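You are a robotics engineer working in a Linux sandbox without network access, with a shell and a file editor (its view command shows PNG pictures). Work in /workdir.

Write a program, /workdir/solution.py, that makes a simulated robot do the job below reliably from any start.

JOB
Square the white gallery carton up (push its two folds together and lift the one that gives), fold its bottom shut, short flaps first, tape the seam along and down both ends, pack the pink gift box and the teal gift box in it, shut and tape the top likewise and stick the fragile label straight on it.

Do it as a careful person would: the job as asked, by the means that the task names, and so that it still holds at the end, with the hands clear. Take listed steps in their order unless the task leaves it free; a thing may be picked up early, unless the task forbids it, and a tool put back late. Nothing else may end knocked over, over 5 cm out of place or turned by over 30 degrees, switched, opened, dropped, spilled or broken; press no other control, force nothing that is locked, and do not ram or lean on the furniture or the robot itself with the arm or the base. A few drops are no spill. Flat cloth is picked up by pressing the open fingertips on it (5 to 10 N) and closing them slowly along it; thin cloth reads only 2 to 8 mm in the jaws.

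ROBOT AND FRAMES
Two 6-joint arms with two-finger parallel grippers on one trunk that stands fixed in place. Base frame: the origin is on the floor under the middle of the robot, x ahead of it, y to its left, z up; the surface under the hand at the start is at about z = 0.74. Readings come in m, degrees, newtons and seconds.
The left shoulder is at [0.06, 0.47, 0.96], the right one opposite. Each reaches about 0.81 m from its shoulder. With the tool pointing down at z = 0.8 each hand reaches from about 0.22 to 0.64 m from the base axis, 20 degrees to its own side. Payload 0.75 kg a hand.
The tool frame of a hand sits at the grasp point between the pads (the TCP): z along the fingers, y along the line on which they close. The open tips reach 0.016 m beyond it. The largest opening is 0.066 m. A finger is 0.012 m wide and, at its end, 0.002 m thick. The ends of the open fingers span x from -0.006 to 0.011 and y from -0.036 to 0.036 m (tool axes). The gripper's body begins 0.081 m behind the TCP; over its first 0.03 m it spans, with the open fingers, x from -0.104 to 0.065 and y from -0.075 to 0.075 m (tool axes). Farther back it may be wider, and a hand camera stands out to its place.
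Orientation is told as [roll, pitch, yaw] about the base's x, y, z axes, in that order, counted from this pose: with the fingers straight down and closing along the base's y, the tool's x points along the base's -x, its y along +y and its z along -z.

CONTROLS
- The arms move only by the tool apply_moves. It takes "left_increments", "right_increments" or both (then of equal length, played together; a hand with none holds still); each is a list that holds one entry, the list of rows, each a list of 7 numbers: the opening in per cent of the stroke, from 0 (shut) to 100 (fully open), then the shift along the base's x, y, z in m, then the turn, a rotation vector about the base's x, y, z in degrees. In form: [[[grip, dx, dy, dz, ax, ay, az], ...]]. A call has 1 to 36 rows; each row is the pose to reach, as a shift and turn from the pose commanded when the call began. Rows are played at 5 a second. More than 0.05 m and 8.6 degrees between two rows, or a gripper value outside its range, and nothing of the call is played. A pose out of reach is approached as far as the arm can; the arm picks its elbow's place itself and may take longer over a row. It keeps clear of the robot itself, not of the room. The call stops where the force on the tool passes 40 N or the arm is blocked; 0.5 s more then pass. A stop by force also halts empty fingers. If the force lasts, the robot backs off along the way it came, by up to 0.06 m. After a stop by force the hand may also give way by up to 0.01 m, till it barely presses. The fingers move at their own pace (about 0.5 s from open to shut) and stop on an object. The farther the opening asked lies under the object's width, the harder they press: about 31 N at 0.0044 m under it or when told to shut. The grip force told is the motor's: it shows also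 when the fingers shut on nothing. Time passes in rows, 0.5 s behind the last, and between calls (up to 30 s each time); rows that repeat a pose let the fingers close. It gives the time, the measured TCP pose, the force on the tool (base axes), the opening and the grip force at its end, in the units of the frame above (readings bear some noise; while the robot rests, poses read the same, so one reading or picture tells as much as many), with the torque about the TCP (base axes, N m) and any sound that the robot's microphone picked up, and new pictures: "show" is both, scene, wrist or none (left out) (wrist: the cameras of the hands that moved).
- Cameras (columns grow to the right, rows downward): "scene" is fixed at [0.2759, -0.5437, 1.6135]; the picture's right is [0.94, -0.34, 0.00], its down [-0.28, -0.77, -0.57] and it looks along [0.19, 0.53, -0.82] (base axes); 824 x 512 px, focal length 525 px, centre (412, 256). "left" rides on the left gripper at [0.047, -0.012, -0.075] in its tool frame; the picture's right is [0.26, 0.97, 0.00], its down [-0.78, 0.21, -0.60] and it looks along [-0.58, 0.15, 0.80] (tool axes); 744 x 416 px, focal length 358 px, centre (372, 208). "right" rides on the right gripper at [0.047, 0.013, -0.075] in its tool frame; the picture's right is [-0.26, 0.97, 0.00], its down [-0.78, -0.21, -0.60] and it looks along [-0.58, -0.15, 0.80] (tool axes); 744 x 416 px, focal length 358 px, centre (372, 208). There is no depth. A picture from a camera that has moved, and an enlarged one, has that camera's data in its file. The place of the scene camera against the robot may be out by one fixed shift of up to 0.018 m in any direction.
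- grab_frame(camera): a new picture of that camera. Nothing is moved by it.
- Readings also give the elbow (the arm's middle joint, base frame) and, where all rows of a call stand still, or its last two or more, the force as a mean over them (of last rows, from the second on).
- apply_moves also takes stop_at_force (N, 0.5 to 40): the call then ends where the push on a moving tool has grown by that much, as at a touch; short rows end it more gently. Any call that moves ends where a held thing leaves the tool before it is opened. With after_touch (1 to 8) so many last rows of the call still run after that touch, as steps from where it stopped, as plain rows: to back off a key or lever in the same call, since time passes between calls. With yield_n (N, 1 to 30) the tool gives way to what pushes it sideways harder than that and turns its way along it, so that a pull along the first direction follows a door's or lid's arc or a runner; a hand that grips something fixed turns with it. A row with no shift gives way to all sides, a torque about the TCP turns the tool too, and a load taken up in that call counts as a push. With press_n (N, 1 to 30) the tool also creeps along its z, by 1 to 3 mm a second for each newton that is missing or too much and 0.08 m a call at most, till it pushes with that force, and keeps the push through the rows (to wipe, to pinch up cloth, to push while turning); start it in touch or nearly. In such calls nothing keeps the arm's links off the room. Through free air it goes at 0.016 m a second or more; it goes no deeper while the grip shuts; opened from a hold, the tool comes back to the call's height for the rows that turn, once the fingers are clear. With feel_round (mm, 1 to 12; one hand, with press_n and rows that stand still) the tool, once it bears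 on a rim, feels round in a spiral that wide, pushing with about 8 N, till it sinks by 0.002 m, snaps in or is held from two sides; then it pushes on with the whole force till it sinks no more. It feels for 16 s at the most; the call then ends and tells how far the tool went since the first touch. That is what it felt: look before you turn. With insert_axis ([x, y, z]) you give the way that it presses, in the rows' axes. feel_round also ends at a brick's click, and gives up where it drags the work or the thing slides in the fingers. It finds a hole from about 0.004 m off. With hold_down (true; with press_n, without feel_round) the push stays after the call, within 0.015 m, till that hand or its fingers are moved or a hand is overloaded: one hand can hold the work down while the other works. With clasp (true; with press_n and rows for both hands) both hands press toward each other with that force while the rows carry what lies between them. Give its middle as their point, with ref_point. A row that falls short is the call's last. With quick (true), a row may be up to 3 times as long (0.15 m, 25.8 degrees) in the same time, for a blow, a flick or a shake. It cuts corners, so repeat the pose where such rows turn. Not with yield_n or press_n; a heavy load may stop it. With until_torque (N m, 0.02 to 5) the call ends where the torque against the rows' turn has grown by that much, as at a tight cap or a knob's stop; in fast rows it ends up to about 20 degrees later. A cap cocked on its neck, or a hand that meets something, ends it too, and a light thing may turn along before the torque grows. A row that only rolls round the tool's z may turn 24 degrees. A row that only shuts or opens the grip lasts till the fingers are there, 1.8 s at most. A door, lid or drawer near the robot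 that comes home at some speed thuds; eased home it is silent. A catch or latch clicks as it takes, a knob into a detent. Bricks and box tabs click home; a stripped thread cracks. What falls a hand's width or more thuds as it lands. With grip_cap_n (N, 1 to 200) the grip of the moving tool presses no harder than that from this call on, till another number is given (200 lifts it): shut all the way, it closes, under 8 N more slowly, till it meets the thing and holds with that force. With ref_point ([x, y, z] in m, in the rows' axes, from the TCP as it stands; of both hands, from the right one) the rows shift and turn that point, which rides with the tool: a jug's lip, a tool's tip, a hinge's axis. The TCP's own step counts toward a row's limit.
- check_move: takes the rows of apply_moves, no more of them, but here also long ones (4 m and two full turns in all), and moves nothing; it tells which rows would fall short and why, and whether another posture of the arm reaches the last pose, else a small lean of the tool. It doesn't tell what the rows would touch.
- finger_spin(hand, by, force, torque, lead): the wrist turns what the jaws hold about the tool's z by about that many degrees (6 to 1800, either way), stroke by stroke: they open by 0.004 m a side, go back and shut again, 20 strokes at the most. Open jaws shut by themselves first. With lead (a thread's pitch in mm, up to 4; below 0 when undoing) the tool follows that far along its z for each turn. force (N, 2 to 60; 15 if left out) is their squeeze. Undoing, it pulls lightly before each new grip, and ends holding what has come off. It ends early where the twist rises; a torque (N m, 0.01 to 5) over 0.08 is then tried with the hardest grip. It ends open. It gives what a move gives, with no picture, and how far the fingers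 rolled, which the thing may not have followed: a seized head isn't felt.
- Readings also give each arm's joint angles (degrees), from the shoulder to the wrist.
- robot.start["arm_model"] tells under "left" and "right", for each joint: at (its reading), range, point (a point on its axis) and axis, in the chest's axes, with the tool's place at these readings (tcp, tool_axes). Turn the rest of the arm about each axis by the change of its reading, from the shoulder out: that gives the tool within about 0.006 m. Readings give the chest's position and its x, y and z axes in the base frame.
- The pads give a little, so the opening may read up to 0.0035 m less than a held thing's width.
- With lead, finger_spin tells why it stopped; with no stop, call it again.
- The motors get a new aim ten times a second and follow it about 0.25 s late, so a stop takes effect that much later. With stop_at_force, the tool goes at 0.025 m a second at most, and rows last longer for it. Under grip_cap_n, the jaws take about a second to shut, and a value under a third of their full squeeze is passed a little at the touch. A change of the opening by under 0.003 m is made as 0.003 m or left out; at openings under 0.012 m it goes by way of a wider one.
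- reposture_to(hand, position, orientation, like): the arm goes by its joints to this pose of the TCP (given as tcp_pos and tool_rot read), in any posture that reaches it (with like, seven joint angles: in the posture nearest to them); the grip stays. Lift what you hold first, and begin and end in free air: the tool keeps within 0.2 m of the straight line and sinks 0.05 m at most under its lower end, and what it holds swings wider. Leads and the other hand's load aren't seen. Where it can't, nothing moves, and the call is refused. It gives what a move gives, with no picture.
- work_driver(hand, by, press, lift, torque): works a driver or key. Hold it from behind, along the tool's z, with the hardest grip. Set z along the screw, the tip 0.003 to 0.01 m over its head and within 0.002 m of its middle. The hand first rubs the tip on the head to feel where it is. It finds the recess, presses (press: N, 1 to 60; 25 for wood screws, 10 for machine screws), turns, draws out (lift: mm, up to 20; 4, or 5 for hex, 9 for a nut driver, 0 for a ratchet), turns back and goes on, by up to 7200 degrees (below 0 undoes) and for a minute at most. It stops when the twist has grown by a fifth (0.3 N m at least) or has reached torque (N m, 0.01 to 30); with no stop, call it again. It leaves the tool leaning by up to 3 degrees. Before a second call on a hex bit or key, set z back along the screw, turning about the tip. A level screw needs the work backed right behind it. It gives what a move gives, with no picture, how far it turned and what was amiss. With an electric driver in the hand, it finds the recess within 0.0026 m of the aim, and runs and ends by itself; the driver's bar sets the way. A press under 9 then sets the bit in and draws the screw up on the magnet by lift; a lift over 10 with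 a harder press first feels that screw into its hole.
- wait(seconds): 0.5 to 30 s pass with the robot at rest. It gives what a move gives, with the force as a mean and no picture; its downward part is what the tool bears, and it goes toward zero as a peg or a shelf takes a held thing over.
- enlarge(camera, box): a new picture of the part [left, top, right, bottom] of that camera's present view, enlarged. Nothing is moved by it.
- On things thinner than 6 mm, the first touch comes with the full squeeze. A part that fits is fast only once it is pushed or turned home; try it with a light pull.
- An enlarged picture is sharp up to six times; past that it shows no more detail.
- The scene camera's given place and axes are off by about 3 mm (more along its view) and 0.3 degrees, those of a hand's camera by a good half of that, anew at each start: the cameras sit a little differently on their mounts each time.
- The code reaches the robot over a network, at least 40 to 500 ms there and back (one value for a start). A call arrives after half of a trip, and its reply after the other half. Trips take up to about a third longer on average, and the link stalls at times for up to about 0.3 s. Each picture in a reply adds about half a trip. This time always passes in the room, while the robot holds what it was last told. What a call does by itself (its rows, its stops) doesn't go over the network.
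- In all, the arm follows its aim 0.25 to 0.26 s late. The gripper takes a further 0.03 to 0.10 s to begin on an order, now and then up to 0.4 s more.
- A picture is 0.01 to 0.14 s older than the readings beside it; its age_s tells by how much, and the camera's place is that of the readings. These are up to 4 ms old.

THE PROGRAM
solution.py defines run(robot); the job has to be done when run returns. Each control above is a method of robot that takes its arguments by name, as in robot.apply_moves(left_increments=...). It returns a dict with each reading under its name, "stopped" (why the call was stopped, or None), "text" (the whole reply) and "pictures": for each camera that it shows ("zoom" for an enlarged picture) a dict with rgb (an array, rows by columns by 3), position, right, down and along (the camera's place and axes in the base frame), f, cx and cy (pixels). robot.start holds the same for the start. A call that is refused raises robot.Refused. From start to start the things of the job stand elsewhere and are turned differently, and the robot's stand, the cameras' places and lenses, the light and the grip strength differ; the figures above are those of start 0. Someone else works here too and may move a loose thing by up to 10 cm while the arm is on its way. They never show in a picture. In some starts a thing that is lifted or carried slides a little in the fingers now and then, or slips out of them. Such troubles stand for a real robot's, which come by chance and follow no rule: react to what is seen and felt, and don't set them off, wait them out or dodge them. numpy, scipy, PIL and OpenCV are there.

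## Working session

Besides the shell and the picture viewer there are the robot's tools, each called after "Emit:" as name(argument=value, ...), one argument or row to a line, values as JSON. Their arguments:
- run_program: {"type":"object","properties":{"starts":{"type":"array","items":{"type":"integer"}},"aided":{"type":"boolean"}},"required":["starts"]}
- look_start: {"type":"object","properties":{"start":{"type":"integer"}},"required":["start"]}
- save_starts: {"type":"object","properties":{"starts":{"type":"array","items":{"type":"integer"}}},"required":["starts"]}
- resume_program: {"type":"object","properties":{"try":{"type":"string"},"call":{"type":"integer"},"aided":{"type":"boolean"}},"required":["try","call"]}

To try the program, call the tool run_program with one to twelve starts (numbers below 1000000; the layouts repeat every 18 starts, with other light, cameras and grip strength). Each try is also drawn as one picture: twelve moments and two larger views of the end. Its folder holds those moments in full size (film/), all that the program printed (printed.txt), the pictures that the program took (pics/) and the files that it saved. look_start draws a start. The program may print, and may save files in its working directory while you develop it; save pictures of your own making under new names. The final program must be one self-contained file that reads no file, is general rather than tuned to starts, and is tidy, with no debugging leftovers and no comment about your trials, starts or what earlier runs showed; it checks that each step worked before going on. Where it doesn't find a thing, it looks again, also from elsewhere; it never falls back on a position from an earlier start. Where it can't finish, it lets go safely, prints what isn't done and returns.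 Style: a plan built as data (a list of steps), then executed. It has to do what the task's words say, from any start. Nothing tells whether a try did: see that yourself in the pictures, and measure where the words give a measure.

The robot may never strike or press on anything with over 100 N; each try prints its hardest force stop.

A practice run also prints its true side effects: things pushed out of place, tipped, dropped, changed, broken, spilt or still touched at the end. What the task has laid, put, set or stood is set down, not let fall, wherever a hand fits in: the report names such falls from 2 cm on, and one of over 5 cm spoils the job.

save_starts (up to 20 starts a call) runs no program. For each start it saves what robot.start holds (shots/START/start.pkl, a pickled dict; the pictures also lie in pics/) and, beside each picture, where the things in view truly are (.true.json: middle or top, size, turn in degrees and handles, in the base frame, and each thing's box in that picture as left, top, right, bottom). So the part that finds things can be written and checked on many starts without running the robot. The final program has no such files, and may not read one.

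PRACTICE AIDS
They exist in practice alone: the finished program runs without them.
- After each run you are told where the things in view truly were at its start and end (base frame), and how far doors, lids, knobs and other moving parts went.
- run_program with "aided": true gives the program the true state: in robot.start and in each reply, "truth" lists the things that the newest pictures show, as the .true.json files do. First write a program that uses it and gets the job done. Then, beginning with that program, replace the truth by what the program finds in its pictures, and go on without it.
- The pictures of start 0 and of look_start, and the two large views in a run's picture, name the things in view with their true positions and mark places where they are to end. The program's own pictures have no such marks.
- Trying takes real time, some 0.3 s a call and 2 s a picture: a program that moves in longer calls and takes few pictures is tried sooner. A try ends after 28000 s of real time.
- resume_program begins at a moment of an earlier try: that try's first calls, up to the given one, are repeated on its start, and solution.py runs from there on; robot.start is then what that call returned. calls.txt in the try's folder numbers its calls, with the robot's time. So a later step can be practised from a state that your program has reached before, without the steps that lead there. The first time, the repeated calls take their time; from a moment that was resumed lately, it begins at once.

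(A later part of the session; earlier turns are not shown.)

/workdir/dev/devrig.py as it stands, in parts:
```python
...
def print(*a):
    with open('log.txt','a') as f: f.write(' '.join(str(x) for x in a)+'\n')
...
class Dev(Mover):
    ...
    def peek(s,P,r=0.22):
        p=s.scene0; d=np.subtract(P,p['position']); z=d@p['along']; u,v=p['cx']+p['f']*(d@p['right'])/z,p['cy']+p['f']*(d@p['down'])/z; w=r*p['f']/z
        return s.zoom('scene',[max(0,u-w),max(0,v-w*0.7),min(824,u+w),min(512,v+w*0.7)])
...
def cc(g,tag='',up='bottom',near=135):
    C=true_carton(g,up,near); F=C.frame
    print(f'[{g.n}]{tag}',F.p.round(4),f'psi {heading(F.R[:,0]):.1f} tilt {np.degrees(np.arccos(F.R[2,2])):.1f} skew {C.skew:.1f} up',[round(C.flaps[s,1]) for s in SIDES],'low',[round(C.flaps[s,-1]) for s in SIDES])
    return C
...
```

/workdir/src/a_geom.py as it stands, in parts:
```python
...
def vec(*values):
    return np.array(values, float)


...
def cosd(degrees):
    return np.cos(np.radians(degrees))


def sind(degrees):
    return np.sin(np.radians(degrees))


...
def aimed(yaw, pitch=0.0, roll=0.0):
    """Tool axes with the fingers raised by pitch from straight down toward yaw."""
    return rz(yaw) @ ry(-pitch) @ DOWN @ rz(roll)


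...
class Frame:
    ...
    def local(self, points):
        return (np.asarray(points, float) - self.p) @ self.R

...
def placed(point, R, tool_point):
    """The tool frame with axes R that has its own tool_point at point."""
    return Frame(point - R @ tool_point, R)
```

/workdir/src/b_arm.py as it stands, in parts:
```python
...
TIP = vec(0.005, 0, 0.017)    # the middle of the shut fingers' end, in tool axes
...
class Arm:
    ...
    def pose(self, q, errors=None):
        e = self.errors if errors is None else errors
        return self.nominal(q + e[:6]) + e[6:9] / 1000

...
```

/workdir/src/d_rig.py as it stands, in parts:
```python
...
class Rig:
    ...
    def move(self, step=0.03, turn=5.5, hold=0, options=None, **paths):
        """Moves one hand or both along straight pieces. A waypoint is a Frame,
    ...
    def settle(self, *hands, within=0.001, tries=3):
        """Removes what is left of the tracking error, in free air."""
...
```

```bash
cd /workdir; cat src/e_space.py src/f_mover.py src/g_things.py; cat dev/devrig.py; cat dev/mk dev/see
```

```text
# -------------------------------------------------------------- free space


class Boxes:
    """Oriented boxes: middles, axes and half sizes, with any leading dimensions."""

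    def __init__(self, middle, axes, half):
        self.middle, self.axes, self.half = middle, axes, np.broadcast_to(half, middle.shape)

    @staticmethod
    def spanning(*spans):
        """Boxes along the axes, each given as (x0, x1, y0, y1, z0, z1)."""
        s = np.array(spans, float).reshape(-1, 3, 2)
        return Boxes(s.mean(2), np.tile(np.eye(3), (len(s), 1, 1)), np.abs(s[..., 1] - s[..., 0]) / 2)

    @staticmethod
    def join(parts):
        return Boxes(np.concatenate([b.middle for b in parts], -2), np.concatenate([b.axes for b in parts], -3),
                     np.concatenate([b.half for b in parts], -2))

    def carried(self, p, R):
        """The boxes, moved by one pose or by many."""
        return Boxes(p[..., None, :] + self.middle @ np.swapaxes(R, -1, -2), R[..., None, :, :] @ self.axes, self.half)

    def at(self, frame):
        return self.carried(frame.p, frame.R)

    def gaps(self, other, most=0.05):
        """For each of many poses of these boxes, their least separation from the others, capped."""
        shape = self.middle.shape[:1] + other.middle.shape[-2:]
        middle, half = np.broadcast_to(other.middle, shape), np.broadcast_to(other.half, shape)
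        axes = np.broadcast_to(other.axes, shape + (3,))
        offset = np.einsum('nakj,nkji->naki', self.middle[:, :, None] - middle[:, None], axes)
        rough = np.linalg.norm(np.maximum(np.abs(offset) - half[:, None], 0), axis=-1)
        n, a, k = np.nonzero(rough - np.linalg.norm(self.half, axis=-1)[..., None] < most)
        t, ha, hb = offset[n, a, k], self.half[n, a], half[n, k]
        edges = np.swapaxes(self.axes[n, a], -1, -2) @ axes[n, k]
        crossed = np.cross(edges[:, :, None], np.eye(3)).reshape(-1, 9, 3)
        length = np.linalg.norm(crossed, axis=-1, keepdims=True)
        normals = np.concatenate([edges, np.broadcast_to(np.eye(3), edges.shape),
                                  np.where(length > 1e-3, crossed / np.maximum(length, 1e-3), X)], 1)
        apart = (np.abs(normals @ t[..., None]) - np.abs(normals) @ hb[..., None]
                 - np.abs(normals @ np.swapaxes(edges, -1, -2)) @ ha[..., None]).max((1, 2))
        gaps = np.full(shape[0], float(most))
        np.minimum.at(gaps, n, apart)
        return gaps


HAND_BODY = Boxes.spanning((-0.030, 0.032, -0.076, 0.076, -0.104, -0.079),    # rail
                           (-0.114, 0.014, -0.025, 0.025, -0.143, -0.101),    # motor and depth camera
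                           (0.030, 0.068, -0.033, 0.033, -0.098, -0.076),     # small camera
                           (-0.035, 0.035, -0.035, 0.035, -0.235, -0.140))    # wrist
FINGER_SLICES = ((-0.004, 0.014, 0.008, 0.000, 0.017), (-0.009, 0.019, 0.015, -0.020, 0.000),
                 (-0.015, 0.026, 0.025, -0.045, -0.020), (-0.027, 0.032, 0.028, -0.079, -0.045))
TABLE_TOP = 0.74
TABLE = Boxes.spanning((0.17, 1.3, -1, 1, 0.6, TABLE_TOP))
TRUNK = Boxes.spanning((-0.3, 0.17, -0.62, 0.62, 0.5, 0.833))


def hand_boxes(opening, skip=0):
    """The hand in tool axes, without the first skip slices of its fingers."""
    fingers = [(x0, x1, side * opening / 2, side * (opening / 2 + thick), z0, z1)
               for x0, x1, thick, z0, z1 in FINGER_SLICES[skip:] for side in (1, -1)]
    return Boxes.join([HAND_BODY, Boxes.spanning(*fingers)]) if fingers else HAND_BODY


def link_boxes(a, b, radius):
    along = unit(b - a)
    across = unit(np.cross(Z + 0.01 * X, along))
    half = np.linalg.norm(b - a, axis=-1, keepdims=True) / 2 * X + radius * vec(0.7, 1, 1)
    axes = np.stack([along, across, np.cross(along, across)], -1)
    return Boxes(((a + b) / 2)[..., None, :], axes[..., None, :, :], half[..., None, :])


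def arm_boxes(arm, q, tool):
    """The arm at these joint readings, with the boxes that ride on its tool."""
    elbow, wrist, p, R = arm.chain(q + arm.errors[:6])
    shift = arm.errors[6:9] / 1000
    return Boxes.join([tool.carried(p + shift, R), link_boxes(elbow + shift, wrist + shift, 0.038),
                       link_boxes(arm.shoulder + 0 * elbow, elbow, 0.04)])


def find_route(start, goal, gaps, margin=0.015):
    """Corners of a way in joint space along which gaps(q) stays over the margin,
    or over as much of it as the two ends have themselves."""
    ends = gaps(np.array([start, goal]))
    if ends[1] < -0.002:
        raise Trouble('there is no room for the hand')
    weight = vec(1, 1, 0.7, 0.4, 0.5, 0.3)

    def free(a, b):
        q = a + (b - a) * np.linspace(0, 1, 2 + int(np.abs((b - a) * weight).max() / 1.0))[:, None]
        need = np.minimum(*(gap - 0.001 + 0.0008 * np.abs((q - end) * weight).max(1)
                            for gap, end in zip(ends, (start, goal))))
        return (gaps(q) >= np.minimum(need, margin)).all()

    if free(start, goal):
        return [goal]
    random = np.random.default_rng(0)
    trees = [[start], [-1]], [[goal], [-1]]
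    low = np.maximum(np.minimum(start, goal) - vec(35, 45, 35, 50, 45, 60), JOINT_LOW)
    high = np.minimum(np.maximum(start, goal) + vec(35, 15, 35, 50, 45, 60), JOINT_HIGH)
    for i in range(4000):
        (nodes, parents), (others, _) = trees[i % 2], trees[1 - i % 2]
        sample = random.uniform(low, high)
        near = int(np.argmin(np.linalg.norm((np.array(nodes) - sample) * weight, axis=1)))
        reach = random.choice([4, 10, 25]) / np.linalg.norm((sample - nodes[near]) * weight)
        new = nodes[near] + (sample - nodes[near]) * min(1, reach)
        if not free(nodes[near], new):
            continue
        nodes.append(new)
        parents.append(near)
        meet = int(np.argmin(np.linalg.norm((np.array(others) - new) * weight, axis=1)))
        if free(new, others[meet]):
            break
    else:
        raise Trouble('no free way was found for the arm')
    halves = []
    for (nodes, parents), k in zip(trees, (len(nodes) - 1, meet)[::1 - 2 * (i % 2)]):
        halves.append([])
        while k >= 0:
            halves[-1].append(nodes[k])
            k = parents[k]
    way = halves[0][::-1] + halves[1]
    for _ in range(60):
        if len(way) < 3:
            break
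        a, b = np.sort(random.uniform(0, len(way) - 1, 2))
        qa, qb = (way[int(s)] + (way[int(s) + 1] - way[int(s)]) * (s % 1) for s in (a, b))
        if int(a) < int(b) and free(qa, qb):
            way = way[:int(a) + 1] + [qa, qb] + way[int(b) + 1:]
    corners, k = [], 0
    while k < len(way) - 1:
        k = next(j for j in range(len(way) - 1, k, -1) if j == k + 1 or free(way[k], way[j]))
        corners.append(way[k])
    return corners


class Mover(Rig):
    """Finds postures and ways for the hands among the things on the table."""

    def __init__(self, robot):
        super().__init__(robot)
        self.things = {}                          # name: anything with a boxes() method
        self.loads = {h: None for h in HANDS}     # boxes that ride on a tool, in its axes

    def tool(self, h, opening=None, skip=0):
        hand = hand_boxes(self.opening[h] if opening is None else opening, skip)
        return hand if self.loads[h] is None else Boxes.join([hand, self.loads[h]])

    def surroundings(self, h, ignore=()):
        parts = [TRUNK] + [thing.boxes() for name, thing in self.things.items() if name not in ignore]
        if 'table' not in ignore:
            parts.append(TABLE)
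        if other(h) not in ignore:
            parts.append(arm_boxes(self.arms[other(h)], self.goal[other(h)], self.tool(other(h))))
        return Boxes.join(parts)

    def rate(self, h, frames, tool, around):
        """The better wrist posture for a path, as (score, joints, boxes); a score under 0 rules it out."""
        best = -np.inf, None, None
        for q in self.arms[h].solve(frames):
            if not leeway(q).min() > 1:
                continue
            swing = np.abs(np.diff(q[:, 3], prepend=q[0, 3]))[np.abs(q[:, 4]) < 20].max(initial=0)
            ease = min(leeway(q).min() / 12, (np.abs(q[[0, -1], 4]).min() - 8) / 15, (q[:, 2].min() - 22) / 22,
                       (45 - swing) / 30)
            if ease < 0:
                continue
            boxes = arm_boxes(self.arms[h], q, tool)
            score = min(1, ease, boxes.gaps(around, 0.02).min() / 0.015)
            score *= 1 - np.abs(q[0] - self.goal[h]).sum() / 4000
            if score > best[0]:
                best = score, q, boxes
        return best

    def choose(self, h, path, options, opening=None, ignore=(), skip=2, keep=None):
        """Rates path(*option) for all options; gives the best as (option, joints), or the ranking's head."""
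        tool, around = self.tool(h, opening, skip), self.surroundings(h, ignore)
        rated = [(self.rate(h, path(*option), tool, around), i, option) for i, option in enumerate(options)]
        rated = [(score * (1 - 0.15 * i / len(rated)), option, q, boxes)
                 for (score, q, boxes), i, option in rated if score > 0]
        if not rated:
            raise Trouble(f'the {h} hand has no posture for {path.__name__.replace("_", " ")}')
        rated.sort(key=lambda r: -r[0])
        return rated[:keep] if keep else rated[0][1:3]

    def travel(self, h, q, opening=None, ignore=()):
        """Goes to these joint readings round whatever is in the way."""
        tool = self.tool(h, max(self.opening[h], opening or 0))
        around = self.surroundings(h, ignore)
        route = find_route(self.goal[h], q, lambda rows: arm_boxes(self.arms[h], rows, tool).gaps(around, 0.02))
        stopped = self.sweep(h, route, opening)
        if stopped:
            raise Trouble(f'the {h} arm was stopped on its way: {stopped}')

    def reach(self, h, frame, opening=None, ignore=()):
        def its_next_place():
            return [frame]
        self.travel(h, self.choose(h, its_next_place, [()], opening, ignore)[1][0], opening, ignore)


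# ------------------------------------------------------------------ things

LENGTH, WIDTH, HEIGHT = 0.2, 0.14, 0.1       # the carton, between its creases
FLAP, CARD, INSET = 0.07, 0.0035, 0.003
SHORT, LONG, SIDES = (0, 180), (90, 270), (0, 90, 180, 270)
CREASE = {0: 0.047, 90: 0.051, 180: 0.047, 270: 0.051}    # from the middle of each wall
GIFT = vec(0.125, 0.056, 0.034)
GIFT_SHAPE = Boxes.spanning((-GIFT[0] / 2, GIFT[0] / 2, -GIFT[1] / 2, GIFT[1] / 2, 0, GIFT[2]))
FEEDER_TOP = 0.075
FEEDER_SHAPE = Boxes.spanning((-0.06, 0.06, -0.059, 0.059, 0, FEEDER_TOP),
                              (-0.038, 0.038, -0.085, -0.059, FEEDER_TOP - 0.004, FEEDER_TOP))
BOARD_SHAPE = Boxes.spanning((0, 0.2, -0.23, 0.23, 0, 0.09), (0.03, 0.2, -0.23, 0.23, 0.09, 0.18),
                             (0.06, 0.2, -0.23, 0.23, 0.18, 0.27))
# The tape gun, lying on its side: x toward the nose, z along the rollers.
GUN_ROLL, GUN_ROLLER, ROLLER_RADIUS = vec(0.038, 0.0085, 0), vec(0.143, -0.0515, 0), 0.012
GUN_HANDLE_Y = -0.017
GUN_SHAPE = Boxes.spanning((-0.154, -0.024, -0.028, -0.006, -0.02, 0.02), (-0.016, 0.092, -0.03, 0.047, -0.029, 0.029),
                           (0, 0.076, -0.046, 0.063, -0.029, 0.029), (0.09, 0.134, -0.055, 0, -0.029, 0.026),
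                           (0.131, 0.155, -0.0635, -0.0395, -0.029, 0.026))


class Thing:
    """A rigid thing: its frame and its shape in that frame."""

    def __init__(self, frame, shape):
        self.frame, self.shape = frame, shape

    def boxes(self):
        return self.shape.at(self.frame)


class Carton:
    """The carton. Its frame lies in its middle, x along the seams, z toward the flaps in work.
    A wall is named by the heading of its outer face, a flap by its wall and its end (1 upper, -1 lower).
    Skew is how far the short walls are turned from square; flap angles count inward from straight."""

    def __init__(self, frame, skew=0.0, flaps=None):
        self.frame, self.skew = frame, skew
        self.flaps = dict(flaps or {(side, end): 0.0 for side in SIDES for end in (1, -1)})

    def wall(self, side):
        """A wall's frame: x out of its face, z toward the upper flaps."""
        if side in SHORT:
            R, middle = rz(side + self.skew), rz(side) @ X * LENGTH / 2
        else:
            R, middle = rz(side), rz(side + self.skew) @ X * WIDTH / 2
        return self.frame @ Frame(middle + R @ X * CARD / 2, R)

    def flap(self, side, end=1, angle=None):
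        """A flap's frame: x out of its face, z from its crease to its edge."""
        angle = self.flaps[side, end] if angle is None else angle
        return self.wall(side) @ Frame(Z * end * CREASE[side], rx(90 - 90 * end) @ ry(-angle))

    def boxes(self):
        parts = []
        for side in SIDES:
            half = (WIDTH if side in SHORT else LENGTH) / 2
            parts.append(Boxes.spanning((-CARD / 2, CARD / 2, -half, half, -CREASE[side], CREASE[side])).at(self.wall(side)))
            flap = Boxes.spanning((-CARD / 2, CARD / 2, INSET - half, half - INSET, 0, FLAP))
            parts += [flap.at(self.flap(side, end)) for end in (1, -1)]
        return Boxes.join(parts)


import os, glob, pickle, builtins
def print(*a):
    with open('log.txt','a') as f: f.write(' '.join(str(x) for x in a)+'\n')
np.set_printoptions(suppress=True,linewidth=200)
class _P(pickle.Pickler):
    def reducer_override(s,o):
        if isinstance(o,type) and o.__name__ in globals() and globals()[o.__name__] is o and o.__module__ not in('builtins',) and not o.__module__.startswith(('numpy','scipy')): return eval,(f'__import__("builtins")._G["{o.__name__}"]',)
        return NotImplemented
builtins._G=globals()
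Arm.joints=lambda s,fr:max(s.solve(fr),key=lambda q:(leeway(q).min()>0)+0.5*(q[0,4]>0))
class Dev(Mover):
    def __init__(s,robot):
        s.arms={h:Arm(h) for h in HANDS}
        super().__init__(robot); s.n=0; s.truth={}; s.mem={}
        s.scene0={k:v for k,v in robot.start.get('pictures',{}).get('scene',{}).items() if k!='rgb'}
        s.resumed=os.path.exists('/workdir/dev/resume.txt')
        if s.resumed:
            t,n=open('/workdir/dev/resume.txt').read().split()
            s.__dict__.update(pickle.load(open(glob.glob(f'/workdir/runs/{t}*')[0]+f'/st/{n}.pkl','rb'))); s.n=int(n); s.resumed=True
        s.note(robot.start)
    def note(s,r):
        for t in r.get('truth') or []: s.truth[t['name'].replace('white gallery ','')]=t
    def save(s):
        os.makedirs('st',exist_ok=True); d={k:v for k,v in s.__dict__.items() if k!='robot'}; d['reading']={k:v for k,v in s.reading.items() if k!='pictures'}
        with open(f'st/{s.n}.pkl','wb') as f: _P(f).dump(d)
    def call(s,name,**k):
        s.save(); r=super().call(name,**k); s.n+=1; s.note(r)
        extra=[l for l in r.get('text','').split('\n') if l and not l.startswith(('time','left_','right_','chest','left joints','right joints','stopped in','stops so far'))]
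        if extra and name not in('grab_frame','enlarge'): print('TEXT',s.n,extra)
        if r.get('stopped'): print('STOP',s.n,r['stopped'][:110])
        return r
    def pic(s,c): return s.call('grab_frame',camera=c)['pictures'][c]
    def zoom(s,c,box): return s.call('enlarge',camera=c,box=[int(b) for b in box])['pictures']['zoom']
    def peek(s,P,r=0.22):
        p=s.scene0; d=np.subtract(P,p['position']); z=d@p['along']; u,v=p['cx']+p['f']*(d@p['right'])/z,p['cy']+p['f']*(d@p['down'])/z; w=r*p['f']/z
        return s.zoom('scene',[max(0,u-w),max(0,v-w*0.7),min(824,u+w),min(512,v+w*0.7)])
    def st(s,*hs):
        for h in hs or HANDS:
            print(f"[{s.n}] t={s.reading['time']:.0f} {h[0]} p{s.pose(h).p.round(4)} e{((s.pose(h).p-s.aim(h).p)*1000).round().astype(int)} a{angle_between(s.pose(h).R,s.aim(h).R):.1f} F{s.force(h)} w{s.width(h)} g{s.reading[h+'_gripper_force']}")
    def th(s): return s.truth['carton left wall']['now']
    def cs(s,tag=''):
        t=s.truth; c=t.get('carton',{})
        f=lambda e:' '.join(f"{w[0].upper()}{t[k]['now']:.0f}" for w in ('left','right','front','back') for k in [f'carton {w} {e} flap'] if k in t)
        print(f'[{s.n}]{tag}',c.get('centre'),c.get('yaw'),c.get('tilt'),'th',s.th() if 'carton left wall' in t else '?','bot',f('bottom'),'top',f('top'))
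    def known(s,start):
        for h in HANDS: s.arms[h].errors=np.array(CAL[start][h],float)
    def go(s,h,F,opening=None): return s.sweep(h,s.arms[h].joints([F]),opening)
CAL={6:{'left':[0.9,0.1,-0.3,-3.4,-0.8,0.5,-5.8,-4.4,-0.1,-0.3,0.4,0.8,0.5,0.3,0],'right':[-0.9,0,-0.2,2.5,-0.2,0.5,-0.9,-0.6,0,-0.2,-0.8,-0.1,0.1,0.3,0]},
     7:{'left':[0.2,0.3,-0.7,-2.1,3.0,2.6,5.4,-2.9,-4.6,-2.7,0.2,-3.5,0.1,0,0],'right':[0.6,0.1,0.2,-1.5,1.3,-1.4,6.4,0.1,0.7,-1,0.2,0.7,0,0.2,0]},
     2:{'left':[0.1,0.2,-0.2,-0.5,0,-4.9,-1.2,0.2,0.4,-2.1,-0.8,2.6,0.2,0,0],'right':[0.1,0.4,0.2,-1.1,0.9,6.8,5.4,2.4,3.8,2.2,-0.2,-0.1,0,0,0]}}
def run(robot):
    g=Dev(robot)
    try: experiment(g)
    except Trouble as e:
        import traceback; print('TROUBLE',e,[f.lineno-EXP0 for f in traceback.extract_tb(e.__traceback__) if f.name=='experiment'])
    g.save(); print('end call',g.n)
def K_of(g):
    "carton frame from the truth: origin mid front wall inner face, x bottom->top, y toward left wall, z inward"
    t=g.truth; b,p=t['carton front bottom flap'],t['carton front top flap']
    x=unit(np.subtract(p['pivot'],b['pivot'])); y=unit(np.array(b['axis'],float)); x=unit(x-y*(x@y)); R=np.column_stack([x,y,np.cross(x,y)])
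    return Frame(np.array(t['carton']['centre'])+R[:,2]*0.00175,R)

def load_truth(g):
    t=g.truth; F=lambda k:Frame([*t[k]['centre'][:2],TABLE_TOP],rz(t[k]['yaw']))
    for k,n in (('pink gift box','pink'),('teal gift box','teal')):
        if k in t: g.things[n]=Thing(F(k),GIFT_SHAPE)
    if 'label feeder' in t: g.things['feeder']=Thing(F('label feeder'),FEEDER_SHAPE)
    if 'red tape gun' in t and t['red tape gun']['tilt']<2 and t['red tape gun']['centre'][2]<0.772: g.things['gun']=Thing(F('red tape gun')+Z*0.029,GUN_SHAPE)
    if 'board' not in g.things: c=t['carton']['centre']; g.things['board']=Thing(Frame(vec(c[0]+0.26,c[1]-0.08,TABLE_TOP)),BOARD_SHAPE)
class Tube:
    """The carton before it is stood up. Its frame lies in the middle of the lowest wall:
    x from the bottom flaps to the top flaps, y toward the left fold, z into the tube."""

    def __init__(self, frame, angle=2.0):
        self.frame, self.angle = frame, angle

    def shape(self):
        ends = (-HEIGHT / 2 - FLAP, HEIGHT / 2 + FLAP)
        rise = rx(-self.angle)
        parts = [Boxes.spanning((*ends, -LENGTH / 2, LENGTH / 2, -CARD, 0)),
                 Boxes.spanning((*ends, -LENGTH / 2, LENGTH / 2, 0, CARD)).at(Frame(rise @ Y * -WIDTH)),
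                 Boxes.spanning((*ends, -WIDTH, 0, 0, CARD)).at(Frame(Y * LENGTH / 2, rise)),
                 Boxes.spanning((*ends, -WIDTH, 0, -CARD, 0)).at(Frame(-Y * LENGTH / 2, rise))]
        return Boxes.join(parts)

    def boxes(self):
        return self.shape().at(self.frame)



def true_carton(g,up='bottom',near=None):
    "Carton from the truth, z toward the flaps named up; x heading nearest to near"
    if type(g.robot).__name__=='R' and isinstance(g.things.get('carton'),Carton) and getattr(g.things['carton'],'up','bottom')==up: return g.things['carton']
    t=g.truth; K=K_of(g); th=g.th(); mid=K(rx(-th)@Y*-WIDTH/2)
    z=K.R[:,0]*(-1 if up=='bottom' else 1); x=K.R[:,1]
    if near is not None and x@rz(near)@X<0: x=-x
    R=np.column_stack([x,np.cross(z,x),z]); C=Carton(Frame(mid,R))
    e=(K.R@rx(-th)@-Y)@R; C.skew=wrap(heading(e)-90,180)
    C.names={}; C.up=up
    for w in ('left','right','front','back'):
        d={'left':K.R[:,1],'right':-K.R[:,1],'front':-K.R[:,2],'back':K.R[:,2]}[w]@R; side=int(round(heading(d)/90)*90)%360; C.names[side]=w
        for e in ('bottom','top'): C.flaps[side,1 if e==up else -1]=t[f'carton {w} {e} flap']['now']
    g.things['carton']=C
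    return C
def cc(g,tag='',up='bottom',near=135):
    C=true_carton(g,up,near); F=C.frame
    print(f'[{g.n}]{tag}',F.p.round(4),f'psi {heading(F.R[:,0]):.1f} tilt {np.degrees(np.arccos(F.R[2,2])):.1f} skew {C.skew:.1f} up',[round(C.flaps[s,1]) for s in SIDES],'low',[round(C.flaps[s,-1]) for s in SIDES])
    return C
def gun_truth(g,G):
    t=g.truth['red tape gun']; return f"gun off {((np.array(t['centre'])-G.p)@G.R*1000).round()} handle {(G.local(t['handles'][0])*1000).round()}" if 'handles' in t else t
def look(g,h,P,dirs,d=0.16,opening=STROKE):
    "aim the hand camera at P from one of the directions (heading, elevation)"
    def looking(yaw,pitch,roll): R=aimed(yaw,pitch,roll); return [placed(P,R,vec(0.0,0,d-0.075))]
    o,q=g.choose(h,looking,dirs,opening,skip=0); print('look',o); g.travel(h,q[0],opening); return g.pic(h)
def true_gun(g):
    "gun frame from the truth, its roll about the handle taken from the hand"
    if type(g.robot).__name__=='R': return g.pose('right')@(Frame(vec(0.002,0,-0.012),ry(19)).inverse()@Frame(vec(-0.042,GUN_HANDLE_Y,0.0),aimed(0,35,180))).inverse()
    t=g.truth['red tape gun']; G=g.pose('right')@g.held.inverse(); c,hp=np.array(t['centre']),np.array(t['handles'][0])
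    a,b=unit(G.R@vec(-0.0935,-0.017,0)),unit(hp-c); k=np.cross(a,b)
    return Frame(c,spin(np.degrees(k))@G.R)
def why(g,h,frames,opening,ignore=(),skip=2):
    "prints what limits a path"
    tool=g.tool(h,opening,skip)
    parts={'trunk':TRUNK,'table':TABLE,**{n:t.boxes() for n,t in g.things.items() if n not in ignore}}
    if other(h) not in ignore: parts['other']=arm_boxes(g.arms[other(h)],g.goal[other(h)],g.tool(other(h)))
    for q in g.arms[h].solve(frames):
        print(' leeway',leeway(q).round().tolist(),'q4',q[:,4].round().tolist(),'q2min',q[:,2].min().round())
        if np.isfinite(q).all() and leeway(q).min()>-10:
            b=arm_boxes(g.arms[h],q,tool)
            for n,p in parts.items():
                d=b.gaps(p,0.02)
                if d.min()<0.015: print('   ',n,(d*1000).round().tolist())
#!/bin/bash
# mk file [try call]
cd /workdir; cat src/[a-y]_*.py dev/devrig.py > solution.py; echo "EXP0=$(( $(wc -l < solution.py) + 1 ))" >> solution.py; cat $1 >> solution.py
if [ -n "$2" ]; then echo "$2 $3" > dev/resume.txt; else rm -f dev/resume.txt; fi
python3 dev/dry.py ${DRY:-6} $V
#!/bin/bash
# see [n last pics] [cols] [scale]
cd /workdir; d=$(dev/last); cat $d/log.txt; python3 dev/mont.py pics/m.png ${2:-2} ${3:-0.7} $(ls $d/pics/*.png | tail -${1:-4})
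```

```bash
cd /workdir; cat dev/e45.py; cat dev/dry.py; cat dev/lib.py; cat dev/resume.txt
```

```text
def experiment(g):
    C=cc(g,'','top'); F=C.frame; top=0.053
    for n in ('pink','teal'): g.things.pop(n,None)
    t=g.truth['fragile label']; B=Frame(t['centre'],rz(t['yaw']+90)); print(t)
    def lab(tag): t=g.truth['fragile label']; print(g.n,tag,{k:v for k,v in t.items() if k not in('name','box')},'in tool',(g.pose('left').local(t['centre'])*1000).round()); g.st('left')
    def pinch(p,s,d=0): return placed(B(-0.057+0.017+d,0,0),B.R@aimed(0,p,s),TIP)
    def lay(p,s,z): return placed(F(0.04,-0.033,top+z),F.R@aimed(180,p,s),TIP)
    def labelling(p,s): return [pinch(p,s,-0.05),pinch(p,s),pinch(p,s,-0.04)+Z*0.05,lay(65,s,0.08),lay(65,s,0.01)]
    o,q=g.choose('left',labelling,[(p,s) for p in (80,) for s in (90,-90)],0.02,ignore=('carton',),skip=2); print(o,q.round()); P=labelling(*o)
    g.travel('left',q[0],0.024); g.settle('left'); g.pic('left'); g.move(left=P[1],step=0.01); g.settle('left'); g.pic('left'); lab('ready')
    g.move(left=0.0,hold=3,options=dict(grip_cap_n=200)); g.peek(B.p,0.12); lab('shut')
    g.move(left=P[1]+Z*0.01-B.R@X*0.01,step=0.004); g.peek(B.p,0.12); lab('up1')
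    g.move(left=P[2],step=0.008); g.peek(B.p,0.12); g.pic('left'); lab('up2')
    g.move(left=P[2]+Z*0.05,step=0.008); g.travel('left',q[3]); g.settle('left'); g.peek(F.p+Z*0.1,0.15); g.pic('left'); lab('over')
"dry run of solution.py on an ideal kinematic robot"
import sys,os,pickle,json,glob,runpy,numpy as np,tempfile,traceback
start=int(sys.argv[1]) if len(sys.argv)>1 else 7
os.chdir(tempfile.mkdtemp())
S={'__name__':'sol'}; exec(compile(open('/workdir/solution.py').read(),'/workdir/solution.py','exec'),S)
K={}; exec(open('/workdir/dev/kin.py').read()+open('/workdir/dev/rig.py').read(),K)
st=pickle.load(open(f'/workdir/shots/{start}/start.pkl','rb')); T={}
for x in sorted(glob.glob(f'/workdir/shots/{start}/pics/*.true.json')):
    d=json.load(open(x))
    for t in (d if isinstance(d,list) else d.get('things',d)): T[t['name']]=t
c=T['white gallery carton']['centre']; T['red tape gun']={'name':'red tape gun','centre':[c[0]+0.033,c[1]-0.433,0.769],'yaw':10.0,'tilt':0,'handles':[[c[0]-0.056,c[1]-0.467,0.769]]}
st['truth']=list(T.values()); pics=st['pictures']
if os.path.exists('/workdir/dev/resume.txt'):
    t,n=open('/workdir/dev/resume.txt').read().split()
    k=pickle.load(open(glob.glob(f'/workdir/runs/{t}*')[0]+f'/st/{n}.pkl','rb')); st={**k['reading'],'pictures':pics,'truth':[]}
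Rot=K['Rot']
class R:
    Refused=MemoryError
    def __init__(s):
        s.start=st; s.r={**st,'stopped':None,'text':''}
        s.c={h:(np.array(st[h+'_tcp_pos']),K['rpy2R'](st[h+'_tool_rot'])) for h in ('left','right')}
        if 'k' in globals(): s.c={h:(k['command'][h].p,k['command'][h].R) for h in s.c}
    def put(s,h,p,T,like=None):
        q=K['near_ik'](h,p,T,np.array(s.r[h+'_joint angles'] if like is None else like)); s.c[h]=(p,T)
        s.r[h+'_tcp_pos']=list(p); s.r[h+'_tool_rot']=list(K['R2rpy'](T)); s.r[h+'_joint angles']=list(q)
    def reposture_to(s,hand,position,orientation,like=None): s.put(hand,np.array(position),K['rpy2R'](orientation),like); return dict(s.r)
    def apply_moves(s,**k):
        for h in ('left','right'):
            if h+'_increments' in k:
                p,T=s.c[h]; last=np.zeros(7)
                for w in map(np.array,k[h+'_increments'][0]):
                    assert k.get('quick') or np.linalg.norm((w-last)[1:4])<=0.05 and (Rot.from_rotvec(w[4:],degrees=True)*Rot.from_rotvec(last[4:],degrees=True).inv()).magnitude()<=np.radians(8.6),'row too long'
                    last=w; s.put(h,p+w[1:4],Rot.from_rotvec(w[4:],degrees=True).as_matrix()@T); s.r[h+'_gripper_width']=w[0]*0.00066
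        return dict(s.r)
    def grab_frame(s,camera): return {**s.r,'pictures':pics}
    def enlarge(s,camera,box): return {**s.r,'pictures':{'zoom':pics[camera]}}
    def wait(s,seconds): return dict(s.r)
try: S['run'](R()); print('dry ok')
except Exception as e:
    tb=traceback.extract_tb(e.__traceback__); print('DRY FAIL',repr(e)); [print('  ',f.lineno,f.line[:150]) for f in tb[1:3]]
L=open('log.txt').read() if os.path.exists('log.txt') else ''
print(L if len(sys.argv)>2 else ''.join(l+'\n' for l in L.split('\n') if l.startswith(('TROUBLE','DRY'))),end='')
"loads the sources for offline use"
import glob,pickle,builtins,json,sys,os
for _f in sorted(glob.glob('/workdir/src/[a-y]_*.py')): exec(compile(open(_f).read(),_f,'exec'))
_print=print
exec(open('/workdir/dev/devrig.py').read()); print=_print
def state(run,n): return pickle.load(open(glob.glob(f'/workdir/runs/{run}*')[0]+f'/st/{n}.pkl','rb'))
def rig(run,n):
    g=Dev.__new__(Dev); g.__dict__.update(state(run,n)); return g
from PIL import Image
def loadpic(path):
    p=json.load(open(path[:-4]+'.json')); p['rgb']=np.array(Image.open(path).convert('RGB')); return p
def views(run):
    "(call number, camera, View) of all grab_frame pictures of a run"
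    d=glob.glob(f'/workdir/runs/{run}*')[0]; out=[]
    files=[f for f in sorted(glob.glob(d+'/pics/*.png')) if not os.path.basename(f).startswith('000')]
    calls=[int(l.split()[0]) for l in open(d+'/calls.txt') if 'grab_frame' in l or 'enlarge' in l]
    for f,n in zip(files,calls[-len(files):]):
        cam=f.split('_')[-1][:-4]; g=rig(run,n); g.__dict__.setdefault('scene_errors',np.zeros(6))
        out.append((n,cam,g.view('scene' if cam=='zoom' else cam,loadpic(f))))
    return out
def plan_view(v,F,xr,yr,res=0.0005,grid=0.02):
    xs=np.arange(xr[0],xr[1],res); ys=np.arange(yr[1],yr[0],-res); P=F(np.stack([*np.meshgrid(xs,ys),np.zeros((len(ys),len(xs)))],-1))
    im=v.sample(v.rgb,P).copy()
    if grid:
        for x in np.arange(np.ceil(xr[0]/grid),xr[1]/grid)*grid:
            u=int(round((x-xr[0])/res)); im[::3,min(u,len(xs)-1)]=(0,255,255); cv2.putText(im,f'{x*1000:.0f}',(u+1,10),0,0.35,(0,0,255))
        for y in np.arange(np.ceil(yr[0]/grid),yr[1]/grid)*grid:
            u=int(round((yr[1]-y)/res)); im[min(u,len(ys)-1),::3]=(0,255,255); cv2.putText(im,f'{y*1000:.0f}',(1,u-2),0,0.35,(0,0,255))
    return im
def show(ims,cols=1,name='m'):
    h=max(i.shape[0] for i in ims); w=max(i.shape[1] for i in ims); rows=-(-len(ims)//cols); M=np.zeros((rows*h,cols*w,3),np.uint8)
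    for k,i in enumerate(ims): M[k//cols*h:k//cols*h+i.shape[0],k%cols*w:k%cols*w+i.shape[1]]=i if i.ndim==3 else i[...,None]
    Image.fromarray(M).save(f'/workdir/pics/{name}.png')
074 380
```

Emit:
resume_program(
  try="074_start6",
  call=380,
  aided=true,
)

```text
start 6: the program ran to its end; ended at 981 s after 23 calls; force stops 0; side effects: pk label is still touched; picture: runs/075_start6/film.png
truly, at the start (base frame, m): white gallery carton middle [0.47, -0.02, 0.742], turned -90.0 degrees; pink gift box middle [0.379, 0.22, 0.757], turned -93.0 degrees; white gallery carton inside top [0.425, -0.02, 0.813], turned -90.0 degrees; teal gift box middle [0.473, 0.229, 0.757], turned -105.0 degrees; fragile label middle [0.585, 0.26, 0.815], turned -93.0 degrees; white gallery carton front bottom flap middle [0.384, -0.02, 0.742], turned to 0.0 degrees (shut 90.0, open 0.0); white gallery carton left bottom flap middle [0.388, 0.01, 0.748], turned to 0.0 degrees (shut 90.0, open 0.0); white gallery carton back bottom flap middle [0.384, -0.16, 0.751], turned to 0.0 degrees (shut 90.0, open 0.0); label feeder middle [0.611, 0.259, 0.777], turned -93.0 degrees; white gallery carton right bottom flap middle [0.388, -0.19, 0.744], turned to -0.0 degrees (shut 90.0, open 0.0); white gallery carton left wall middle [0.47, 0.01, 0.748], turned to 2.0 degrees (shut 90.0, open 0.0); white gallery carton back wall middle [0.47, -0.16, 0.751], turned to 178.0 degrees (shut 90.0, open 0.0); white gallery carton right wall middle [0.47, -0.19, 0.744], turned to 2.0 degrees (shut 90.0, open 0.0); white gallery carton left top flap middle [0.552, 0.01, 0.748], turned to 0.0 degrees (shut 90.0, open 0.0); white gallery carton front top flap middle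 [0.556, -0.02, 0.742], turned to 0.0 degrees (shut 90.0, open 0.0); white gallery carton back top flap middle [0.556, -0.16, 0.751], turned to 0.0 degrees (shut 90.0, open 0.0)
truly, at the end (base frame, m): white gallery carton middle [0.465, -0.095, 0.792], turned -45.0 degrees; fragile label middle [0.433, -0.116, 0.902], turned -135.0 degrees; white gallery carton left top flap middle [0.37, -0.099, 0.838], turned to 91.8 degrees (shut 90.0, open 0.0); white gallery carton front top flap middle [0.439, -0.12, 0.843], turned to 90.4 degrees (shut 90.0, open 0.0); white gallery carton back top flap middle [0.391, -0.175, 0.843], turned to 90.3 degrees (shut 90.0, open 0.0); red tape gun middle [0.509, -0.452, 0.769], turned 16.0 degrees; white gallery carton left wall middle [0.344, -0.075, 0.792], turned to 87.9 degrees (shut 90.0, open 0.0); white gallery carton right top flap middle [0.461, -0.195, 0.839], turned to 90.7 degrees (shut 90.0, open 0.0); white gallery carton back wall middle [0.366, -0.2, 0.792], turned to 92.1 degrees (shut 90.0, open 0.0); white gallery carton back bottom flap middle [0.391, -0.175, 0.742], turned to 90.0 degrees (shut 90.0, open 0.0); white gallery carton right wall middle [0.487, -0.22, 0.792], turned to 87.9 degrees (shut 90.0, open 0.0); white gallery carton right bottom flap middle [0.461, -0.195, 0.745], turned to 89.7 degrees (shut 90.0, open 0.0); label feeder middle [0.611, 0.259, 0.777], turned -93.0 degrees; carton leaflet middle [0.84, -0.116, 0.873], turned -96.0 degrees
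truly, parts that move: white gallery carton front bottom flap turns from 90 (shut) to 0 (open) degrees: 0 at the start, 0 to 90.1 on the way, 90 at the end; white gallery carton left bottom flap turns from 90 (shut) to 0 (open) degrees: 0 at the start, 0 to 0 on the way, 0 at the end; white gallery carton back bottom flap turns from 90 (shut) to 0 (open) degrees: 0 at the start, 0 to 90 on the way, 90 at the end; white gallery carton right bottom flap turns from 90 (shut) to 0 (open) degrees: -0 at the start, -0 to 89.7 on the way, 89.7 at the end; white gallery carton left wall turns from 90 (shut) to 0 (open) degrees: 2 at the start, 2 to 87.9 on the way, 87.9 at the end; white gallery carton back wall turns from 90 (shut) to 0 (open) degrees: 178 at the start, 92.1 to 178 on the way, 92.1 at the end; white gallery carton right wall turns from 90 (shut) to 0 (open) degrees: 2 at the start, 2 to 87.9 on the way, 87.9 at the end; white gallery carton left top flap turns from 90 (shut) to 0 (open) degrees: 0 at the start, 0 to 91.8 on the way, 91.8 at the end
```

```bash
cd /workdir; dev/see 6 2 0.7
```

```text
[380] [ 0.4157 -0.1472  0.792 ] psi 134.6 tilt 0.0 skew 2.1 up [92, 90, 91, 90] low [90, 90, 90, 90]
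{'name': 'fragile label', 'centre': [0.585, 0.26, 0.815], 'size': [0.076, 0.114, 0.0], 'yaw': -93.0, 'tilt': 0, 'foot_top_z': [0.814, 0.816]}
(80, 90) [[  40.   41.  128. -137.   72.   82.]
 [  35.   43.  119. -141.   66.   79.]
 [  39.   31.  130. -136.   65.   77.]
 [  62.   35.   87. -104.   18.   26.]
 [  62.   42.   88. -127.   22.   50.]]
390 ready {'centre': [0.585, 0.26, 0.815], 'size': [0.076, 0.114, 0.0], 'yaw': -93.0, 'tilt': 0, 'foot_top_z': [0.814, 0.816]} in tool [ 5.  7. 56.]
[390] t=967 l p[0.5282 0.2583 0.8177] e[0 0 0] a0.3 F[ 5.7 -3.9 -8.8] w0.024 g0.1
392 shut {'centre': [0.585, 0.26, 0.818], 'size': [0.076, 0.114, 0.0], 'yaw': -93.0, 'tilt': 0, 'foot_top_z': [0.815, 0.822]} in tool [ 6.  5. 56.]
[392] t=969 l p[0.5285 0.2574 0.8218] e[ 0 -1  4] a0.7 F[ 1.5 -1.6  0.3] w0.0002 g19.6
394 up1 {'centre': [0.575, 0.262, 0.821], 'size': [0.076, 0.114, 0.0], 'yaw': -93.0, 'tilt': 7, 'foot_top_z': [0.815, 0.828]} in tool [ 6.  3. 57.]
[394] t=971 l p[0.5184 0.2591 0.8278] e[0 1 0] a0.3 F[  6.8  -3.1 -10.4] w0.0002 g19.5
397 up2 {'centre': [0.54, 0.265, 0.845], 'size': [0.076, 0.114, 0.0], 'yaw': -93.0, 'tilt': 26, 'foot_top_z': [0.824, 0.867]} in tool [  6. -12.  54.]
[397] t=973 l p[0.4883 0.2616 0.8668] e[ 0  2 -1] a0.2 F[  6.   -3.6 -10.2] w0.0002 g20.4
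403 over {'centre': [0.433, -0.116, 0.902], 'size': [0.076, 0.114, 0.0], 'yaw': -135.0, 'tilt': 39, 'foot_top_z': [0.869, 0.935]} in tool [ 7. -9. 54.]
[403] t=981 l p[ 0.3966 -0.0888  0.9331] e[ 0 -1  1] a0.3 F[-5.9  8.1  4.4] w0.0002 g20.3
end call 403
```

View /workdir/pics/m.png

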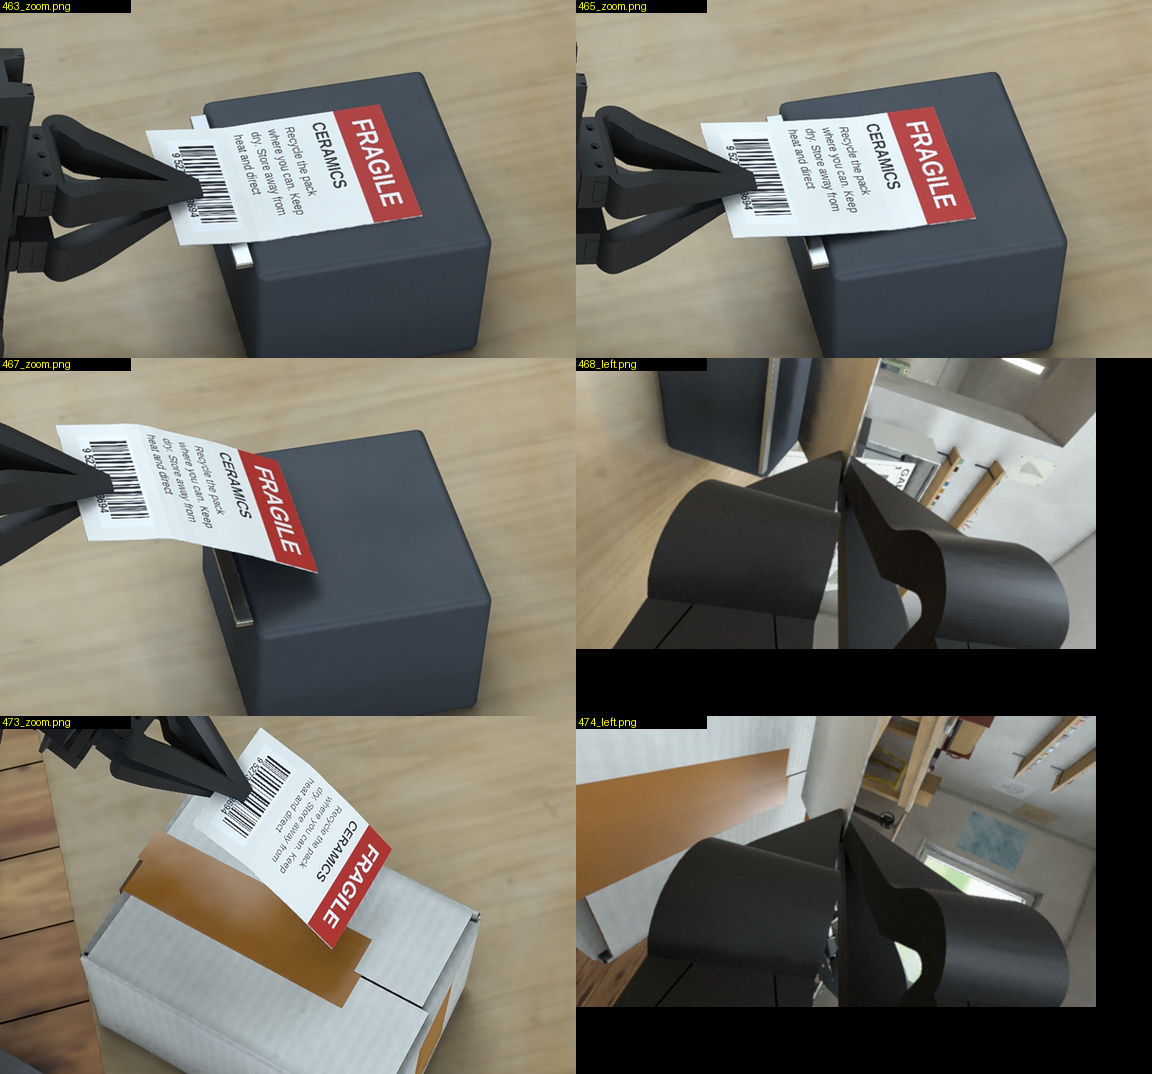

